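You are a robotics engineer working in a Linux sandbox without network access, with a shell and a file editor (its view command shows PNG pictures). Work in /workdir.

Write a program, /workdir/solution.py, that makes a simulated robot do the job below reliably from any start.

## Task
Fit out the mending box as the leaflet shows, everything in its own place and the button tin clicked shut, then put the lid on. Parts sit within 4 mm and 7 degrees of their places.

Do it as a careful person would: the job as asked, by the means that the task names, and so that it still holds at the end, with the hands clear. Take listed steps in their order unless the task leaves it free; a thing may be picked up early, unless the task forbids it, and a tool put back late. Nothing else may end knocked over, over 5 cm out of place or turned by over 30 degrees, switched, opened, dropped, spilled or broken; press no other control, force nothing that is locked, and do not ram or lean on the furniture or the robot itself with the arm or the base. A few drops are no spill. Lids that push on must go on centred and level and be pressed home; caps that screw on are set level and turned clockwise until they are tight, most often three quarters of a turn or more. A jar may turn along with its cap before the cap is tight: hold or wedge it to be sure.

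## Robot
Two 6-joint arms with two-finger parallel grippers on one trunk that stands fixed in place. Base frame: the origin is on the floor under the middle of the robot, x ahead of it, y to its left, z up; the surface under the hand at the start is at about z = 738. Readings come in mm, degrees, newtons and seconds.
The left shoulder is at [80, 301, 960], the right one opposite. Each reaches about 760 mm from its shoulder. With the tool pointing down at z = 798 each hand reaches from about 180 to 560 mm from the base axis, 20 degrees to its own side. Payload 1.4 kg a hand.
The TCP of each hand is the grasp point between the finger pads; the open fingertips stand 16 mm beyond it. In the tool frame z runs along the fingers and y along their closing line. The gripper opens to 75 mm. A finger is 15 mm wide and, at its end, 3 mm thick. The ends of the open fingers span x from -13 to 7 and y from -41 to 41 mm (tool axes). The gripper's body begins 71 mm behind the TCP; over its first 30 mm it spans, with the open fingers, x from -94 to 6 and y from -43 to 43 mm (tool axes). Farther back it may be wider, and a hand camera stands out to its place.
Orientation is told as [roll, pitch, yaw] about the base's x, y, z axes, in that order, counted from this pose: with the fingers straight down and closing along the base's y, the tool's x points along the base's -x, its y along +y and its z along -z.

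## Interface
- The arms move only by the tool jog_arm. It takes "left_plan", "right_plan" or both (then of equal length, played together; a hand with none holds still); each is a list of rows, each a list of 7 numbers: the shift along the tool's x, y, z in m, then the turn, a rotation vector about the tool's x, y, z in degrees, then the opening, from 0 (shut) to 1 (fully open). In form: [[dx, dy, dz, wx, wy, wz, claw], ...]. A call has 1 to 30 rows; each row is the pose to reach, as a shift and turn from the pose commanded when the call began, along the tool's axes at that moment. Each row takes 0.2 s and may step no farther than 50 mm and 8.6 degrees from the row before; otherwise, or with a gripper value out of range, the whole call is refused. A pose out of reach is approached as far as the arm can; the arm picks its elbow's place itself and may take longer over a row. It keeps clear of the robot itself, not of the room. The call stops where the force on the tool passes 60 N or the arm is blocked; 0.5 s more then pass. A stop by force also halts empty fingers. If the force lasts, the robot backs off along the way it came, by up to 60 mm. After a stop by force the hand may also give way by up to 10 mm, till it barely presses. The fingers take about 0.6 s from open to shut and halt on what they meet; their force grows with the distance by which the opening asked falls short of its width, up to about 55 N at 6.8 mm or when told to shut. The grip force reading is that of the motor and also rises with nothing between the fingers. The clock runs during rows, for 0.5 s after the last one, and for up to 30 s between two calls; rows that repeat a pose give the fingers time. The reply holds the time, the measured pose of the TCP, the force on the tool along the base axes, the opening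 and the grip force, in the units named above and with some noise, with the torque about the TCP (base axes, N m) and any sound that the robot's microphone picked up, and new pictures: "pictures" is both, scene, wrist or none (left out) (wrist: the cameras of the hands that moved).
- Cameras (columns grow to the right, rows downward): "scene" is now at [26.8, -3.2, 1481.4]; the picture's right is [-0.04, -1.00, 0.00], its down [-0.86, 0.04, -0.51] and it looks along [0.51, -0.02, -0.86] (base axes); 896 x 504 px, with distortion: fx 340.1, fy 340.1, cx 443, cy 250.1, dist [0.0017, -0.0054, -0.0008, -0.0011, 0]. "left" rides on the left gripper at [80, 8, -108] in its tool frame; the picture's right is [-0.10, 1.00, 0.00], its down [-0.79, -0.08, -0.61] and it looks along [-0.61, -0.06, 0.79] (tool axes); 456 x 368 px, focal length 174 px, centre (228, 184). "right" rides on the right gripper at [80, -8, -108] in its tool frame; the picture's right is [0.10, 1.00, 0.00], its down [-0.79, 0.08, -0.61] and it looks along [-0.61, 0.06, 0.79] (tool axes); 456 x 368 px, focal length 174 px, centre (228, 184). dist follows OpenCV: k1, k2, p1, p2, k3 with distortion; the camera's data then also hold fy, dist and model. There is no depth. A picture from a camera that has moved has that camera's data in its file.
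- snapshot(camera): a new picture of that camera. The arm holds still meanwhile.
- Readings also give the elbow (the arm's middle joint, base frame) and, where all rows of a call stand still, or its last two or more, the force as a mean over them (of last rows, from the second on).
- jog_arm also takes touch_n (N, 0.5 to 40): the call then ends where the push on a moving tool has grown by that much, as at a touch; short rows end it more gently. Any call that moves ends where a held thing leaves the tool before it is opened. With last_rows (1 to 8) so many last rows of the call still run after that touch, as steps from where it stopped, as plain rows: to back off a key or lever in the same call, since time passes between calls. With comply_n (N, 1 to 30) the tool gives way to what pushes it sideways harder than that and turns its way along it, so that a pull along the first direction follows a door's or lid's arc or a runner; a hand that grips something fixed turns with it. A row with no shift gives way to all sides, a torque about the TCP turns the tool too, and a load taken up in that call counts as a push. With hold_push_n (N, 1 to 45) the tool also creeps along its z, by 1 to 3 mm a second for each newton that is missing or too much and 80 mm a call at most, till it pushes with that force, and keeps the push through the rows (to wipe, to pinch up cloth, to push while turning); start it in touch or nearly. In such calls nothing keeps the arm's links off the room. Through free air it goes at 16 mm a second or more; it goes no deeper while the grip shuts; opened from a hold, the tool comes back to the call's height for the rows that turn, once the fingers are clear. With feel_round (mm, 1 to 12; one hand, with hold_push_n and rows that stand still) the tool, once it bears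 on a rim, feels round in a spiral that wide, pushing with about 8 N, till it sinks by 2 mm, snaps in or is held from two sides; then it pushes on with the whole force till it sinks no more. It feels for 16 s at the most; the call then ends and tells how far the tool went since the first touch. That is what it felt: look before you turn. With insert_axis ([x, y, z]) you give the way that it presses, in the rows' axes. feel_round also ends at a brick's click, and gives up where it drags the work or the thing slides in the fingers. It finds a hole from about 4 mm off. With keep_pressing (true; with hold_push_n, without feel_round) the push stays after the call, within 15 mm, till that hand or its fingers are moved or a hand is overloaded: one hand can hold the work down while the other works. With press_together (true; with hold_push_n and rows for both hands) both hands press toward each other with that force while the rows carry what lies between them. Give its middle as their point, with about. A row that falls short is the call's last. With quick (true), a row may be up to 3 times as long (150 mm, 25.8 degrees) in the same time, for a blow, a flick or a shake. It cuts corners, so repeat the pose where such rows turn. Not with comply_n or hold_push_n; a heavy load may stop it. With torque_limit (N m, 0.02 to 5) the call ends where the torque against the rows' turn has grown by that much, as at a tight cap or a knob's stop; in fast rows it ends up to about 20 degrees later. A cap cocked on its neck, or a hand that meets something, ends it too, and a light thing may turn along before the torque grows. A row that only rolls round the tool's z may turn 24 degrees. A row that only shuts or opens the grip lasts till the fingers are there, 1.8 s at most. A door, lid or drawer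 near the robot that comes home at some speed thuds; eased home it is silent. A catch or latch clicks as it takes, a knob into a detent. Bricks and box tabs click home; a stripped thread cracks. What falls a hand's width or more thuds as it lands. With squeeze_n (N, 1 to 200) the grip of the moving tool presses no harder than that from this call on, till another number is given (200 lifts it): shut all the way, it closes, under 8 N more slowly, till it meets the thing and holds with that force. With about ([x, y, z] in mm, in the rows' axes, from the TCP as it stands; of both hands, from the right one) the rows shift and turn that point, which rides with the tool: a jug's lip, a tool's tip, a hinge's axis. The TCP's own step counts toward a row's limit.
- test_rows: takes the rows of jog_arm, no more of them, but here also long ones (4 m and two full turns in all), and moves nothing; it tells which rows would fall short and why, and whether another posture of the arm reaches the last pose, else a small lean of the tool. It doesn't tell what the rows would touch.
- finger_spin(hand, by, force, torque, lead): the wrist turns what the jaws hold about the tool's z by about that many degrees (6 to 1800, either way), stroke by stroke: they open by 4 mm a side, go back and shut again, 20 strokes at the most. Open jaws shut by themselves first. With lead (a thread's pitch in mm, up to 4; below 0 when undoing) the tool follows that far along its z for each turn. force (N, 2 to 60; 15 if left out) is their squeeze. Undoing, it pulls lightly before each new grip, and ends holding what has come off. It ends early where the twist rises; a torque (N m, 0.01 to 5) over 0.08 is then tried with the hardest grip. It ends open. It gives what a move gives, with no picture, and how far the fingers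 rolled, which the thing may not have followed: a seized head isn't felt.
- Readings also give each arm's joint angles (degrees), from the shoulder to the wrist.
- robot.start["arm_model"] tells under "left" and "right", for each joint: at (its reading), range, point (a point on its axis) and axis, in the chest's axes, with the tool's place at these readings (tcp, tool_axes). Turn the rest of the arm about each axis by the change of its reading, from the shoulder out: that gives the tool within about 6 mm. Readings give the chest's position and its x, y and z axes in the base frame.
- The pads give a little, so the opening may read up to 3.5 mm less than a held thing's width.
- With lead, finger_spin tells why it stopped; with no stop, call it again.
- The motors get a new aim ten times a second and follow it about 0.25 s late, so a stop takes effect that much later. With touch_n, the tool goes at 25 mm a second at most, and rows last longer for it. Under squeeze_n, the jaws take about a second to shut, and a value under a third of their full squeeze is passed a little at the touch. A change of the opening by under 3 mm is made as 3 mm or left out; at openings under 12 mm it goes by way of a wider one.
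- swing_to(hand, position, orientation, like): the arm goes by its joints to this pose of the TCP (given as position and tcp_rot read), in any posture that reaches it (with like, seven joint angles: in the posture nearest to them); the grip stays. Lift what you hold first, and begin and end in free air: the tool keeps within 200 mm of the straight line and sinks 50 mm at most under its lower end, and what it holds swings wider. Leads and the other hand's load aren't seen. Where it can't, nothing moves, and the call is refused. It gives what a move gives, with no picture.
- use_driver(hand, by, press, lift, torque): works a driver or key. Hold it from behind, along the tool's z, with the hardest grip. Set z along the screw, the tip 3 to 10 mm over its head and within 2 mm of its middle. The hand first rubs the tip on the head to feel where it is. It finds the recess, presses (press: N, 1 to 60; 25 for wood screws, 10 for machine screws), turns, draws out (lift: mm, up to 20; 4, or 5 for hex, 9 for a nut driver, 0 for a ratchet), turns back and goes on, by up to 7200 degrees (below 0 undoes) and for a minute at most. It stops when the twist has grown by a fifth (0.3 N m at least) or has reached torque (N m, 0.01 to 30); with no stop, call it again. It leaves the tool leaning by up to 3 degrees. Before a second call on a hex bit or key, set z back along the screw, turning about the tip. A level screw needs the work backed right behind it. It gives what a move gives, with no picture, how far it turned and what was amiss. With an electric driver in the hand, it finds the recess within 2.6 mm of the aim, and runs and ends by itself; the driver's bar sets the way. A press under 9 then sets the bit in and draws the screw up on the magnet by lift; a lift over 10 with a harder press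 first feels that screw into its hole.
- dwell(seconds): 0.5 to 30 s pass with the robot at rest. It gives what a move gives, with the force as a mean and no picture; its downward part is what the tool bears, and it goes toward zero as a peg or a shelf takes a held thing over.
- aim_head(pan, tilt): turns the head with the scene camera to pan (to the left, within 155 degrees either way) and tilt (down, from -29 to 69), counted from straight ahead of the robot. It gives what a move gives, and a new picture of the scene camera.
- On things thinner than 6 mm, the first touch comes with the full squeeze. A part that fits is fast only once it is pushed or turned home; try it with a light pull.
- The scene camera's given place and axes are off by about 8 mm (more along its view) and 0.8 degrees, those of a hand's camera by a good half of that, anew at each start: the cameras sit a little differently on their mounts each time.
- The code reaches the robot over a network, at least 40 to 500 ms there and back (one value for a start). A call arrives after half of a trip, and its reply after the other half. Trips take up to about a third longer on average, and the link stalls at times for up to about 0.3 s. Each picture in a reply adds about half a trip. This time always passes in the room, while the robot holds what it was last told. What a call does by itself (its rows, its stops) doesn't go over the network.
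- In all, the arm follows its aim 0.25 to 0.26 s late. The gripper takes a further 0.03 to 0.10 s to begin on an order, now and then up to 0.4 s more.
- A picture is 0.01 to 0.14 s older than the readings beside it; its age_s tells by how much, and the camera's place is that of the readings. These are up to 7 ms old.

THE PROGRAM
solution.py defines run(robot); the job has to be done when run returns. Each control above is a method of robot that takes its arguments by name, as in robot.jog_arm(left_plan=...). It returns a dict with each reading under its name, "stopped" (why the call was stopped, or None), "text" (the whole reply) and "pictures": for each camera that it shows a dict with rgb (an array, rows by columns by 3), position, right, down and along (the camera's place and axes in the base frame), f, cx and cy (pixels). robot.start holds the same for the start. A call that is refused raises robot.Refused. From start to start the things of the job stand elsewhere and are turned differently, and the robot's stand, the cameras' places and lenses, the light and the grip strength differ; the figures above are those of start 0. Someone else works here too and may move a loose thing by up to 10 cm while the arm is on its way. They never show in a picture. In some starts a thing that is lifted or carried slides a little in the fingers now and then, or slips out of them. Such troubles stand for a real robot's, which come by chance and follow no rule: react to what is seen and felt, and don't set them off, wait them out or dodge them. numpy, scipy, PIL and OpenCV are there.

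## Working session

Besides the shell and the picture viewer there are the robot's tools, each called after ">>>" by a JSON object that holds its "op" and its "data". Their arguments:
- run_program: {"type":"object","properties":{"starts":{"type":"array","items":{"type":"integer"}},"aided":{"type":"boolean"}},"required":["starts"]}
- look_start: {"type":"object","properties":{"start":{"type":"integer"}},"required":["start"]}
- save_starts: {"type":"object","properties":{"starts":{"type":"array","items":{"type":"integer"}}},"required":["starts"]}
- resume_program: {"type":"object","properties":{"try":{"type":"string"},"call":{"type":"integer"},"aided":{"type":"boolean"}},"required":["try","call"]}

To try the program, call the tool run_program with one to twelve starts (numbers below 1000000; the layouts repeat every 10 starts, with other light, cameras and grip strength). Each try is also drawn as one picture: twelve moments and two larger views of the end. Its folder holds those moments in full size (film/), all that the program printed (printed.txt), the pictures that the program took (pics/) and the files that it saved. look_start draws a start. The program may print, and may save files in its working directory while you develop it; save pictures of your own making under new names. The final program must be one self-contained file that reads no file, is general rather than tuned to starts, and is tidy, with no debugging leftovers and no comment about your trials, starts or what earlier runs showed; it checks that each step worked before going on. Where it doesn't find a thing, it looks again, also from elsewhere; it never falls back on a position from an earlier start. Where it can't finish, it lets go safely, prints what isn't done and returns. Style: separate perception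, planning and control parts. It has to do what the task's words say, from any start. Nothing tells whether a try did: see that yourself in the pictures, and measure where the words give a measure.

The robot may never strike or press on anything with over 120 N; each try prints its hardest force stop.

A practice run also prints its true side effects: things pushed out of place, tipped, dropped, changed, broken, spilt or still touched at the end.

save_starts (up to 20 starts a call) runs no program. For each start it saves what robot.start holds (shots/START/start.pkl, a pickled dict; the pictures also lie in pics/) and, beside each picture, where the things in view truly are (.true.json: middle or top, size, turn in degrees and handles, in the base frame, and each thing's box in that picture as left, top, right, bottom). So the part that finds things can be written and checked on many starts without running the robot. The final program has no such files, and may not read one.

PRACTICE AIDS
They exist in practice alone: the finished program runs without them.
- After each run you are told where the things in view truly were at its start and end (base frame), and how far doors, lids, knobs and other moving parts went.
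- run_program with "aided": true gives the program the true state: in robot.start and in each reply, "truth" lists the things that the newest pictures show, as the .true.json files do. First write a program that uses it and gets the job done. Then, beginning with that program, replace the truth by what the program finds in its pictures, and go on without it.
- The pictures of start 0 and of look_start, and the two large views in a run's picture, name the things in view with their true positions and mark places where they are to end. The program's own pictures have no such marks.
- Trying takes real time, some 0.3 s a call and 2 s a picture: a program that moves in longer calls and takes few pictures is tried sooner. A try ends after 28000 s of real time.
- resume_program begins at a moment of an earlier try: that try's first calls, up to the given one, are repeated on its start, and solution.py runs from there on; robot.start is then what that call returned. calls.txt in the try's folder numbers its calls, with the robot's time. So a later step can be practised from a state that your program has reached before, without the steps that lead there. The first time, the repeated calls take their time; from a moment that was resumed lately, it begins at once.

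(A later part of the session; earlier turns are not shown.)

View /workdir/v/a5.png

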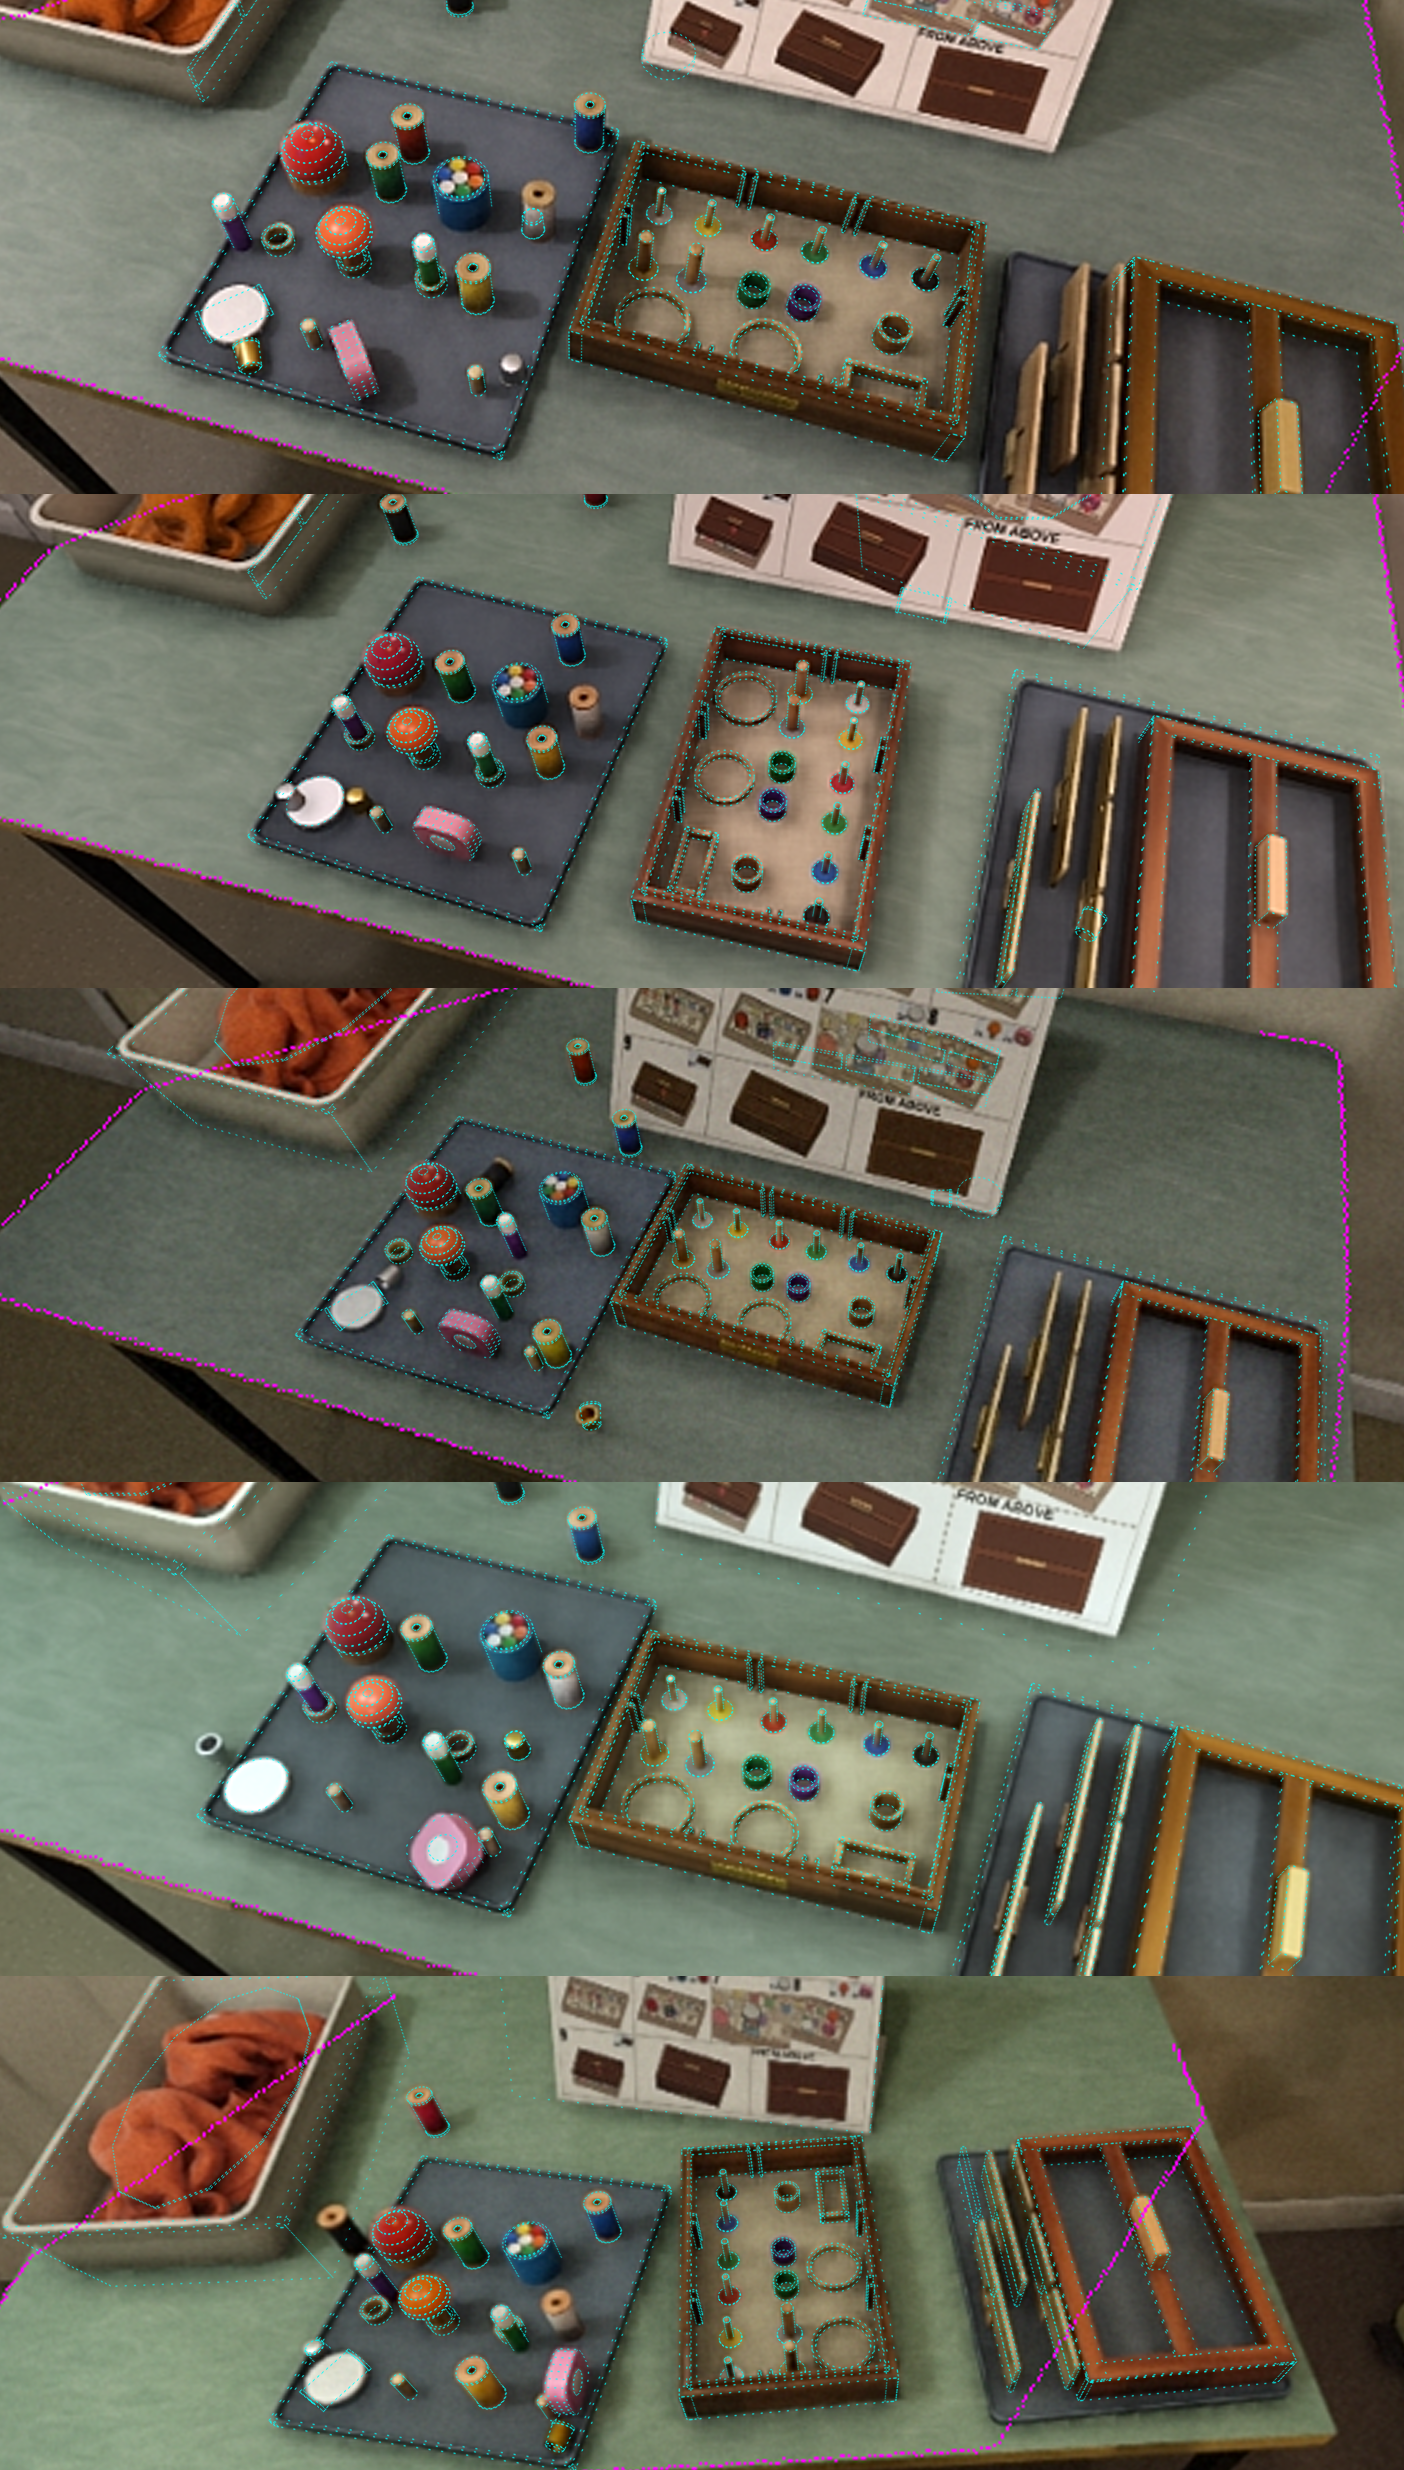

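```bash
cd /workdir && wc -l src/*.py dev/*.py && cat src/a_geometry.py src/b_models.py
```

```text
   281 src/a_geometry.py
   262 src/b_models.py
   183 src/c_vision.py
   163 src/c_vision2.py
   140 src/d_calibration.py
   245 src/e_world.py
    23 dev/armfit.py
    43 dev/armfit2.py
    31 dev/armfit3.py
    32 dev/ba0.py
    71 dev/boxfit.py
    37 dev/cal1.py
    22 dev/cal2.py
    15 dev/cal3.py
    33 dev/cal4.py
    19 dev/cal5.py
    27 dev/cal6.py
    50 dev/det1.py
    13 dev/det2.py
    56 dev/dv.py
    26 dev/ex1.py
    47 dev/ex2.py
    32 dev/ex3.py
    71 dev/fit2.py
    25 dev/fit3.py
    17 dev/hand1.py
    11 dev/hand2.py
    25 dev/hand3.py
    23 dev/hand4.py
    35 dev/hand5.py
    47 dev/kin0.py
    11 dev/mont.py
    26 dev/paint.py
    13 dev/paint2.py
    35 dev/shapes.py
    12 dev/stat.py
     7 dev/t1.py
  2209 total
"""Fits out the mending box as its leaflet shows and puts the lid on.

The file has five parts: geometry, models of the things, perception, planning and control.
Lengths are in mm and angles in degrees; poses are 4 x 4 matrices in the base frame.
"""
import copy
import functools
import itertools

import cv2
import numpy as np
from scipy import ndimage
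from scipy.spatial import ConvexHull
from scipy.spatial.transform import Rotation

# ======================================================================================
# Geometry
# ======================================================================================

UP = np.array([0.0, 0.0, 1.0])
SIDES = ("left", "right")


def unit(v):
    v = np.asarray(v, float)
    return v / np.maximum(np.linalg.norm(v, axis=-1, keepdims=True), 1e-12)


def length(v):
    return float(np.linalg.norm(v))


def pose(shift=(0, 0, 0), turn=(0, 0, 0)):
    """The pose with this origin, turned by this rotation vector."""
    T = np.eye(4)
    T[:3, :3] = cv2.Rodrigues(np.radians(np.asarray(turn, float)))[0]
    T[:3, 3] = shift
    return T


def spin(angle):
    return pose(turn=(0, 0, angle))


def inverse(T):
    out = np.eye(4)
    out[:3, :3] = T[:3, :3].T
    out[:3, 3] = -T[:3, 3] @ T[:3, :3]
    return out


def carry(T, points):
    return np.asarray(points, float) @ T[:3, :3].T + T[:3, 3]


def moved(T, shift=(0, 0, 0), turn=(0, 0, 0), about=None):
    """T turned about a point (its own origin by default) and shifted, along the outer axes."""
    about = T[:3, 3] if about is None else np.asarray(about, float)
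    M = pose(turn=turn)
    M[:3, 3] = about - M[:3, :3] @ about + shift
    return M @ T


def raised(T, height):
    return moved(T, UP * height)


def difference(A, B):
    """The shift and turn, along the outer axes, that take pose B to pose A."""
    turn = Rotation.from_matrix(A[:3, :3] @ B[:3, :3].T).as_rotvec(degrees=True)
    return np.r_[A[:3, 3] - B[:3, 3], turn]


def between(A, B, share):
    step = difference(B, A) * share
    return moved(A, step[:3], step[3:])


def heading(v):
    return float(np.degrees(np.arctan2(v[1], v[0])))


def angle_between(a, b):
    return float(np.degrees(np.arccos(np.clip(unit(a) @ unit(b), -1, 1))))


def ring(count):
    angles = np.arange(count) * 2 * np.pi / count
    return np.c_[np.cos(angles), np.sin(angles), np.zeros(count)]


class Hull:
    """A convex solid given by its corners."""

    def __init__(self, corners, paint):
        self.corners, self.paint = np.asarray(corners, float), paint
        self.middle = (self.corners.min(0) + self.corners.max(0)) / 2
        self.reach = np.linalg.norm(self.corners - self.middle, axis=1).max()
        hull = ConvexHull(self.corners)
        planes = hull.equations[np.unique(hull.equations.round(4), axis=0, return_index=True)[1]]
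        self.normals, self.offsets = planes[:, :3], planes[:, 3]
        creases = {tuple(sorted(np.delete(face, k))) for i, face in enumerate(hull.simplices) for k in range(3)
                   if hull.equations[i, :3] @ hull.equations[hull.neighbors[i, k], :3] < 0.999}
        points, tangents = [], []
        for a, b in self.corners[sorted(creases)]:
            count = int(np.clip(length(b - a) / 4.7, 1, 24))
            points.append(a + np.outer((np.arange(count) + 0.5) / count, b - a))
            tangents.append(np.tile(unit(b - a), (count, 1)))
        self.points, self.tangents = np.vstack(points), np.vstack(tangents)

    def edges(self, eye):
        return self.points, self.tangents

    def hit(self, eye, rays):
        """Distance along each ray to the surface (inf for a miss) and the normal there."""
        slope = self.normals @ rays.T
        t = -(self.normals @ eye + self.offsets)[:, None] / np.where(slope == 0, 1e-12, slope)
        entries = np.where(slope < 0, t, -np.inf)
        entry = entries.max(0)
        inside = (entry > 0) & (entry < np.where(slope >= 0, t, np.inf).min(0))
        return np.where(inside, entry, np.inf), self.normals[entries.argmax(0)]

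    def distance(self, points):
        return (points @ self.normals.T + self.offsets).max(-1)


def block(xs, ys, zs, paint):
    return Hull(list(itertools.product(xs, ys, zs)), paint)


class Round:
    """An upright cylinder or cone, with a bore if wanted."""

    def __init__(self, zs, radii, paint, bore=0.0, at=(0, 0)):
        self.zs, self.radii = np.asarray(zs, float), np.broadcast_to(radii, 2).astype(float)
        self.paint, self.bore, self.foot = paint, bore, np.array([*at, 0.0])
        self.flare = np.diff(self.radii)[0] / np.diff(self.zs)[0]
        self.middle = self.foot + UP * self.zs.mean()
        self.reach = np.hypot(self.radii.max(), np.diff(self.zs)[0] / 2)
        circles = list(zip(self.zs, self.radii)) + [(z, bore) for z in self.zs if bore]
        spokes = [ring(int(np.clip(r * 1.57, 8, 28))) for _, r in circles]
        self.points = np.vstack([self.foot + UP * z + r * s for (z, r), s in zip(circles, spokes)])
        self.corners, self.tangents = self.points, np.cross(UP, np.vstack(spokes))

    def radius(self, z):
        return self.radii[0] + self.flare * (z - self.zs[0])

    def edges(self, eye):
        """Its circles and the two lines of its outline as seen from the eye."""
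        eye = eye - self.foot
        grazing = self.radius(eye[2]) / max(np.hypot(*eye[:2]), 1e-6)
        if abs(grazing) >= 1:
            return self.points, self.tangents
        count = int(np.clip(np.diff(self.zs)[0] / 3.7, 1, 10))
        z = self.zs[0] + np.diff(self.zs)[0] * (np.arange(count) + 0.5) / count
        points, tangents = [self.points], [self.tangents]
        for angle in np.arctan2(eye[1], eye[0]) + np.array([-1, 1]) * np.arccos(grazing):
            spoke = np.array([np.cos(angle), np.sin(angle), 0])
            points.append(self.foot + np.outer(z, UP) + np.outer(self.radius(z), spoke))
            tangents.append(np.tile(unit(UP + self.flare * spoke), (count, 1)))
        return np.vstack(points), np.vstack(tangents)

    def hit(self, eye, rays):
        eye = eye - self.foot
        dx, dy, dz = rays.T
        a, b, c = dx * dx + dy * dy, eye[0] * dx + eye[1] * dy, eye[0] ** 2 + eye[1] ** 2
        r0, grow = self.radius(eye[2]), self.flare * dz
        with np.errstate(invalid="ignore", divide="ignore"):
            qa, qb = a - grow * grow, b - r0 * grow
            walls = [(-qb - np.sqrt(qb * qb - qa * (c - r0 * r0))) / qa]
            if self.bore:
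                walls.append((-b + np.sqrt(b * b - a * (c - self.bore ** 2))) / a)
            end = int(eye[2] > self.zs.mean())
            t = (self.zs[end] - eye[2]) / dz
            square = (a * t + 2 * b) * t + c
            hits = [np.where((t > 0) & (square <= self.radii[end] ** 2) & (square >= self.bore ** 2), t, np.inf)]
            for t in walls:
                z = eye[2] + t * dz
                hits.append(np.where((t > 0) & (z >= self.zs[0]) & (z <= self.zs[1]), t, np.inf))
        face, t = np.argmin(hits, 0), np.min(hits, 0)
        out = unit((eye + np.minimum(t, 1e5)[:, None] * rays) * [1, 1, 0])
        normal = np.where(face[:, None] == 2, -out, (out - self.flare * UP) / np.hypot(1, self.flare))
        normal[face == 0] = UP * (2 * end - 1)
        return t, normal

    def distance(self, points):
        points = points - self.foot
        r, z = np.hypot(points[..., 0], points[..., 1]), points[..., 2]
        side = (r - self.radius(np.clip(z, *self.zs))) / np.hypot(1, self.flare)
        if self.bore:
            side = np.maximum(side, self.bore - r)
        return np.maximum(side, np.maximum(self.zs[0] - z, z - self.zs[1]))


class Body:
    """Solids that move as one: they are given at nominal size, and scale sizes them."""

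    def __init__(self, name, solids, T=None, scale=1.0, paint=None):
        self.name, self.solids, self.T, self.scale, self.paint = name, solids, T, scale, paint or solids[0].paint
        self.corners = np.vstack([s.corners for s in solids])
        self.middle = (self.corners.min(0) + self.corners.max(0)) / 2
        self.reach = np.linalg.norm(self.corners - self.middle, axis=1).max() + 0.5
        self.bounds = np.array([(s.corners.min(0), s.corners.max(0)) for s in solids])

    def at(self, T):
        other = copy.copy(self)
        other.T = T
        return other

    @property
    def centre(self):
        return self.outward(self.middle)

    @property
    def foot(self):
        return self.outward(self.corners)[:, 2].min()

    def outward(self, points):
        return carry(self.T, np.asarray(points, float) * self.scale)

    def inward(self, points):
        return (points - self.T[:3, 3]) @ self.T[:3, :3] / self.scale

    def edges(self, eye):
        eye = self.inward(eye)
        points, tangents = zip(*(s.edges(eye) for s in self.solids))
        return np.vstack(points), np.vstack(tangents)

    def distance(self, points, limit):
        """Distance from each point to the body, or the limit if that is less."""
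        out, corners = np.full(len(points), limit / self.scale), self.outward(self.corners)
        near = within(points, corners.min(0) - limit, corners.max(0) + limit)
        if len(near):
            local = np.asfortranarray(self.inward(points[near]))
            for solid, (low, high) in zip(self.solids, self.bounds):
                some = within(local, low - limit, high + limit)
                if len(some):
                    out[near[some]] = np.minimum(out[near[some]], solid.distance(local[some]))
        return out * self.scale


def within(points, low, high):
    """Indices of the points between two corners."""
    some = np.flatnonzero((points[:, 0] > low[0]) & (points[:, 0] < high[0]) & (points[:, 2] < high[2]))
    y = points[some, 1]
    return some[(y > low[1]) & (y < high[1]) & (points[some, 2] > low[2])]


def rays_toward(thing, eye, rays):
    """Indices of the rays that pass through the thing's bounding sphere."""
    to = thing.middle - eye
    square = to @ to - thing.reach ** 2
    return np.flatnonzero(rays @ to > np.sqrt(square)) if square > 0 else np.arange(len(rays))


def shade(paint, normals, rays):
    """The colour of a surface under light from above; metal is bright where it mirrors what is above."""
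    if paint in METALS:
        light = np.clip(0.6 + rays[:, 2] - 2 * (rays * normals).sum(1) * normals[:, 2], 0.33, 1)
    else:
        light = 0.52 + 0.48 * np.maximum(normals[:, 2], -0.4)
    return np.maximum(light[:, None] * np.add(PAINT[paint], 18) - 18, 6)


def trace(bodies, eye, rays):
    """What each ray from the eye meets: its distance, its expected colour and the body's index."""
    depth, owner = np.full(len(rays), np.inf), np.full(len(rays), -1)
    colour = np.tile(np.float32(PAINT["table"]), (len(rays), 1))
    for index, body in enumerate(bodies):
        local_eye, local_rays = body.inward(eye), rays @ body.T[:3, :3]
        towards = rays_toward(body, local_eye, local_rays)
        local_rays = local_rays[towards]
        for solid in body.solids if len(towards) else ():
            some = rays_toward(solid, local_eye, local_rays)
            if len(some):
                t, normal = solid.hit(local_eye, local_rays[some])
                first = t * body.scale < depth[towards[some]]
                which = towards[some[first]]
                depth[which], owner[which] = t[first] * body.scale, index
                colour[which] = shade(solid.paint, normal[first] @ body.T[:3, :3].T, rays[which])
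    return depth, colour, owner


# ======================================================================================
# Models of the robot and of the things, the things at nominal size
# ======================================================================================

PAINT = {
    "table": (109, 124, 106), "tray": (70, 74, 78), "lining": (160, 146, 120), "walnut": (130, 84, 48),
    "beech": (195, 155, 100), "ply": (215, 188, 138), "oak": (130, 94, 58), "hole": (34, 22, 12), "hand": (55, 54, 52),
    "white": (200, 195, 185), "yellow": (205, 165, 35), "red": (160, 38, 34), "green": (42, 106, 48), "blue": (44, 76, 155),
    "black": (38, 38, 36), "purple": (104, 58, 135), "cap": (240, 236, 224), "gold": (185, 145, 55), "silver": (210, 208, 205),
    "grey": (125, 123, 120), "crimson": (168, 50, 52), "orange": (222, 98, 44), "pink": (222, 132, 165), "tin": (50, 105, 145),
    "buttons": (135, 125, 100), "paper": (215, 210, 203), "basket": (185, 180, 160), "cloth": (175, 82, 34),
}
METALS = ("gold", "silver")

# The six joints that move, each counted about its own axis.
SHOULDERS = {"left": np.array([60.0, 300.0, 960.0]), "right": np.array([60.0, -300.0, 960.0])}
JOINT_OFFSETS = ((0, 0, 0), (20, 0, 0), (0, 0, 264), (-60, 0, 245), (0, 0, 73.9), (0, 0, 0))
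JOINT_AXES = np.eye(3)[[2, 1, 1, 1, 0, 2]]
JOINT_LIMITS = np.array([[-120, -80, 19, -86, -84, -116], [120, 116, 168, 86, 84, 116]])
WRIST_TO_TCP = np.array([44.0, 0.0, 166.4])
FULL_OPENING = 75.0


def joint_frames(side, joints):
    """The frame of each joint and, last, that of the tool."""
    frames = [pose(SHOULDERS[side])]
    for offset, axis, angle in zip(JOINT_OFFSETS, JOINT_AXES, joints):
        frames.append(frames[-1] @ pose(offset, axis * angle))
    return frames[1:] + [frames[-1] @ pose(WRIST_TO_TCP)]


def joints_for(side, tools):
    """Joint angles for a tool pose or an array of them; out of reach the elbow comes out straight."""
    x, z = tools[..., :3, 0], tools[..., :3, 2]
    wrist = tools[..., :3, 3] - tools[..., :3, :3] @ WRIST_TO_TCP - SHOULDERS[side]
    out = unit(wrist * [1, 1, 0])
    pitch = np.arctan2((z * out).sum(-1), z[..., 2]) % (2 * np.pi)
    far, high = (wrist * out).sum(-1) - 20 - 73.9 * np.sin(pitch), wrist[..., 2] - 73.9 * np.cos(pitch)
    upper, fore = 264.0, np.hypot(60, 245)
    bend = np.arccos(np.clip((far ** 2 + high ** 2 - upper ** 2 - fore ** 2) / (2 * upper * fore), -1, 1))
    shoulder = np.arctan2(far, high) - np.arctan2(fore * np.sin(bend), upper + fore * np.cos(bend))
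    elbow = bend + np.arctan2(60, 245)
    level = out * np.cos(pitch)[..., None] - UP * np.sin(pitch)[..., None]
    return np.degrees(np.stack([np.arctan2(out[..., 1], out[..., 0]), shoulder, elbow, pitch - shoulder - elbow,
                                np.arcsin(np.clip((z * np.cross(out, UP)).sum(-1), -1, 1)),
                                np.arctan2((np.cross(level, x) * z).sum(-1), (level * x).sum(-1))], -1))


# Sections through a finger, from its tip: z, the x of its back and its thickness. Its front is straight.
FINGER = ((15, -4.3, 2.3), (3, -15.5, 4.1), (-14, -25.8, 7.5), (-42, -49.7, 19.4), (-54, -92, 24.3), (-65, -92, 25.2))
FINGER_FRONT = 6.5


def finger_solids(opening):
    return [Hull([(x, sign * (opening / 2 + y), z) for z, back, thick in pair for x in (back, FINGER_FRONT)
                  for y in (0, thick)], "hand") for sign in (-1, 1) for pair in zip(FINGER, FINGER[1:])]


def palm_solids(opening):
    half = max(opening / 2 + 26, 44)
    return [block((-94, 6), (-half, half), (-74, -62), "hand"), block((-94, 0), (-44, 44), (-100, -74), "hand"),
            Round((-170, -100), 30, "hand", at=(-44, 0))]


@functools.lru_cache(maxsize=None)
def hand_body(opening):
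    return Body("hand", finger_solids(opening) + palm_solids(opening))


LIMBS = [Body("limb", [Round((-30, size + 30), radius, "hand")]) for size, radius in ((264, 45), (252, 42), (74, 38))]


def limb_bodies(side, tool):
    """The upper arm, forearm and wrist for a pose of the tool."""
    frames = joint_frames(side, joints_for(side, tool))
    return [limb.at(T) for limb, T in zip(LIMBS, (frames[1], frames[2] @ pose(turn=(0, -13.8, 0)), frames[3]))]


# The box's frame: x to the right as the leaflet draws it, y to the back, z up from the table.
FLOOR, SHOULDER, LIP = 10.0, 45.7, 52.4
SPINDLES = dict(zip(("white", "yellow", "red", "green", "blue", "black"), ((x, 53) for x in (-111, -69, -21, 21, 69, 111))))
SOCKETS = {"green": (-20, -3), "purple": (20, -3)}
PEGS = {"gold": (-110, -3), "silver": (-70, -3)}
TIN_RING, CUSHION_RING, MUSHROOM_SOCKET, TAPE_FRAME = (0, -52), (-90, -52), (90, -11), (90, -58)
LONG_SLOT, SHORT_SLOTS = 20, (-45, 45)
TRAY_FLOOR = 6.0
ROUND = 48


def frame_solids(inner, outer, zs, paint, at=(0, 0)):
    """Four walls round a rectangle, given by its inner and outer half sizes."""
    x, y = at
    return [wall for s in (-1, 1) for wall in (
        block((x + s * inner[0], x + s * outer[0]), (y - outer[1], y + outer[1]), zs, paint),
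        block((x - outer[0], x + outer[0]), (y + s * inner[1], y + s * outer[1]), zs, paint))]


def box_solids():
    solids = [block((-135, 135), (-85, 85), (0, FLOOR), "lining")]
    solids += frame_solids((135, 85), (145, 95), (0, SHOULDER), "walnut")
    solids += frame_solids((135, 85), (137.8, 87.6), (SHOULDER, LIP), "walnut")
    solids += frame_solids((26.3, 10.6), (30.3, 14.6), (FLOOR, 21.5), "beech", TAPE_FRAME)
    for end, rib in itertools.product((-1, 1), (np.array([3.9, 6.2]), np.array([-3.9, -6.2]))):
        solids.append(block((end * 135, end * 129.3), LONG_SLOT + rib, (FLOOR, 51.6), "walnut"))
        solids += [block(x + rib, (end * 85, end * 79.3), (FLOOR, 51.6), "walnut") for x in SHORT_SLOTS]
    for colour, at in SPINDLES.items():
        solids += [Round((FLOOR, FLOOR + 0.3), 10.6, colour, at=at), Round((FLOOR, 42.8), 3, "beech", at=at)]
    for colour, at in zip(("gold", "grey"), PEGS.values()):
        solids += [Round((FLOOR, FLOOR + 0.3), 11.8, colour, at=at), Round((FLOOR, 56), 5.4, "beech", at=at)]
    solids += [Round((FLOOR, 27), 11.8, colour, 8.9, at) for colour, at in SOCKETS.items()]
    return solids + [Round((FLOOR, 29.5), 12.9, "beech", 10.7, MUSHROOM_SOCKET),
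                     Round((FLOOR, 18), 26.9, "beech", 23.4, TIN_RING), Round((FLOOR, 18), 29.2, "beech", 25.8, CUSHION_RING)]


def lid_solids():
    return (frame_solids((128.8, 78), (145, 95), (37, 40.2), "walnut") + frame_solids((140, 90), (145, 95), (0, 37), "walnut")
            + [block((-128.8, 128.8), (-10.4, 10.4), (37, 40.2), "walnut"), block((-35, 35), (-6.7, 6.7), (40.2, 64), "beech")])


def divider_solids(half, notches, notched, whole):
    """A divider that is notched between two heights and whole between two others."""
    ends = np.reshape([-half, *(x + side for x in notches for side in (-3, 3)), half], (-1, 2))
    return [block((-half, half), (-2.1, 2.1), whole, "ply")] + [block(xs, (-2.1, 2.1), notched, "ply") for xs in ends]


def tray_solids(half):
    inner = np.subtract(half, 3)
    return [block(*np.outer(inner, (-1, 1)), (0, TRAY_FLOOR), "tray")] + frame_solids(inner, half, (0, 11.5), "tray")


def notions_tray_solids():
    stands = [Round((TRAY_FLOOR, 17.4), radius, "oak", radius - 2.4, (-36.6, y)) for y, radius in ((97.5, 12.2), (30, 13.2), (-37.4, 12.2))]
    return tray_solids((159, 139)) + stands + [Round((TRAY_FLOOR, 34.5), 5.5, "beech", at=(-113, y)) for y in (30, -104.7)]


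def basket_solids():
    tub = [(x * a, y * b, z) for a, b, z in ((175, 115, 0), (190, 128, 112)) for x in (-1, 1) for y in (-1, 1)]
    return [Hull(tub, "basket"), Hull([ring(12)[k] * (165, 85, 0) + UP * z for k in range(12) for z in (112, 114)], "cloth"),
            *frame_solids((186, 124), (194, 132), (112, 118), "paper")]


def leaflet_solids():
    return [Hull([(x + thick, y, z) for x, z in ((0, 0), (160, 277)) for y in (-225, 225) for thick in (0, 4)], "paper")]


def lathe(profile, paint):
    return [Round((low[0], high[0]), (low[1], high[1]), paint) for low, high in zip(profile, profile[1:])]


def dome(z, radius, height, paint):
    return lathe([(z + height * np.sin(a), radius * np.cos(a)) for a in np.radians((-35, -12, 12, 35, 58, 80))], paint)


class Thing(Body):
    """A body that stands on the table.

    rests are the tilts about its x at which it stays put, the usual one first. It looks the same in
    so many turns about its z, and upside down if it is reversible.
    """

    def __init__(self, name, solids, scale=1.0, paint=None, rests=(0,), turns=1, reversible=False):
        super().__init__(name, solids, None, scale, paint)
        self.rests, self.turns, self.reversible = [pose(turn=(tilt, 0, 0)) for tilt in rests], turns, reversible
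        flips = [moved(np.eye(4), turn=(angle, 0, 0), about=self.middle * scale) for angle in (0, 180)[:1 + reversible]]
        self.symmetries = np.array([flip @ spin(360 * k / turns) for flip in flips for k in range(turns)])
        self.grain = float(np.clip(np.ptp(self.corners, axis=0).min() / 10, self.reach / 55, 10).clip(1.3))
        self.certainty = 0.0

    def standing(self, T, place):
        """The pose, turned like T, in which it stands on a place."""
        body = self.at(T)
        return moved(T, np.subtract(place, [*body.centre[:2], body.foot]))

    def likest(self, T, other):
        """Of the poses that look like T, the one turned most like another."""
        poses = T @ self.symmetries
        return poses[np.einsum("nij,ij->n", poses[:, :3, :3], other[:3, :3]).argmax()]

    def ways_to_rest(self, step):
        """Its different resting orientations, at most so many degrees apart."""
        ways = []
        for rest, angle in itertools.product(self.rests, np.linspace(0, 360, 4 * int(np.ceil(90 / step)), endpoint=False)):
            T = spin(angle) @ rest
            if not ways or np.einsum("nij,mij->nm", (T @ self.symmetries)[:, :3, :3], np.array(ways)[:, :3, :3]).max() < 1 + 2 * np.cos(np.radians(step / 2)):
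                ways.append(T)
        return ways


class Part(Thing):
    """A thing that belongs in the box.

    seat is its pose in the box and mouth the height above that at which it enters its holder.
    Each pinch is a point to grip it at, the direction in which the fingers close and its width there.
    """

    def __init__(self, name, solids, scale, seat, mouth, pinches, squeeze=22, **looks):
        super().__init__(name, solids, scale, **looks)
        self.seat, self.mouth, self.squeeze = moved(seat, seat[:3, 3] * (scale - 1)), mouth * scale, squeeze
        self.pinches = [(np.multiply(point, scale), np.array(closing, float), width * scale) for point, closing, width in pinches]
        self.seated = False


def round_part(name, solids, scale, place, mouth, heights, width, level=FLOOR, **more):
    pinches = [((0, 0, height), (0, 1, 0), width) for height in heights]
    return Part(name, solids, scale, pose((*place, level)), mouth, pinches, turns=ROUND, **more)


def divider(name, solids, scale, seat, offsets, turns):
    pinches = [((x, 0, 30), (0, 1, 0), 4) for x in offsets]
    return Part(name, solids, scale, seat, LIP - FLOOR, pinches, squeeze=35, turns=turns)


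def reel(colour, scale):
    solids = [Round((2.5, 49.5), 12.4, colour), Round((0, 2.5), 13, "beech", 3.3), Round((49.5, 52), 13, "beech", 3.3),
              Round((0.3, 51.7), 3.3, "hole")]
    return round_part(colour + " reel", solids, scale, SPINDLES[colour], 35, (43, 34, 26), 26, rests=(0, 90), reversible=True)


def needle_case(colour, scale):
    solids = [Round((0, 45.6), 7.6, colour)] + lathe([(45.6, 8.2), (59.2, 8.2), (63, 6.3)], "cap")
    return round_part(colour + " needle case", solids, scale, SOCKETS[colour], 17, (50, 40, 30), 16, rests=(0, 90))


def thimble(metal, scale):
    solids = [Round((0, 2), 9.6, metal, 6.8), Round((0.3, 2), 6.8, "hole")] + lathe([(2, 9.3), (20.4, 8.2), (22, 6.9)], metal)
    return round_part(metal + " thimble", solids, scale, PEGS[metal], 20, (10, 13), 18.5, level=38, rests=(0, 94, 180), squeeze=16)


def tape_measure(scale):
    rim = carry(spin(7.5), ring(24))
    rim *= 25.5 / (np.abs(rim) ** 3.5).sum(1, keepdims=True) ** (1 / 3.5)
    solids = [Hull(np.vstack([rim - UP * 9.1, rim + UP * 9.1]), "pink"), Round((-9.3, 9.3), 11.1, "cap")]
    pinches = [((0, 11, 0), (0, 0, 1), 18), ((0, 4, 0), (1, 0, 0), 50), ((0, 0, 2), (1, 0, 0), 50)]
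    return Part("tape measure", solids, scale, pose((*TAPE_FRAME, FLOOR + 25.2), (90, 0, 0)), 11.5, pinches,
                rests=(90, 0), turns=4, reversible=True, squeeze=18)


def leaflet_steps(scale):
    """The parts, step by step as the leaflet has them put in."""
    tin = [Round((0, 44.2), 22.4, "tin", 19.5), Round((1, 45.7), 19.5, "buttons")]
    cushion = dome(27.6, 26.1, 26, "crimson") + [Round((0, 18), 24.7, "oak")]
    mushroom = dome(47.5, 21.5, 16.8, "orange") + [Round((0, 40), 9, "oak")]
    return [
        [divider("long divider", divider_solids(134.3, SHORT_SLOTS, (21, 42), (0, 21)), scale,
                 pose((0, LONG_SLOT, FLOOR)), (0, 22, 70, 100), 2)],
        [divider(f"short divider {k + 1}", divider_solids(84.3, [LONG_SLOT], (0, 21), (21, 42)), scale,
                 pose((x, 0, FLOOR), (0, 0, 90)), (-8, -35, 46, -60, 62), 1) for k, x in enumerate(SHORT_SLOTS)],
        [reel(colour, scale) for colour in SPINDLES],
        [needle_case(colour, scale) for colour in SOCKETS] + [thimble(metal, scale) for metal in PEGS],
        [round_part("button tin", tin, scale, TIN_RING, 8, (34, 38), 44.5, rests=(0, 90), squeeze=16),
         round_part("pin cushion", cushion, scale, CUSHION_RING, 8, (27, 30), 52, rests=(0, 90), squeeze=16)],
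        [round_part("tin lid", lathe([(0, 24.8), (12, 24.8)], "silver"), scale, TIN_RING, 11, (6.5, 8.5), 49.5,
                    level=FLOOR + 35, squeeze=16)],
        [round_part("darning mushroom", mushroom, scale, MUSHROOM_SOCKET, 19.5, (47,), 42, rests=(0, 75)), tape_measure(scale)],
        [Part("box lid", lid_solids(), scale, pose((0, 0, SHOULDER)), LIP - SHOULDER,
              [((x, 0, 53), (0, 1, 0), 13) for x in (0, 12, 22)], squeeze=55, turns=2)],
    ]


PLATFORM = Body("platform", [block((-300, 152), (-400, 400), (840, 894), "hand")], np.eye(4))
```

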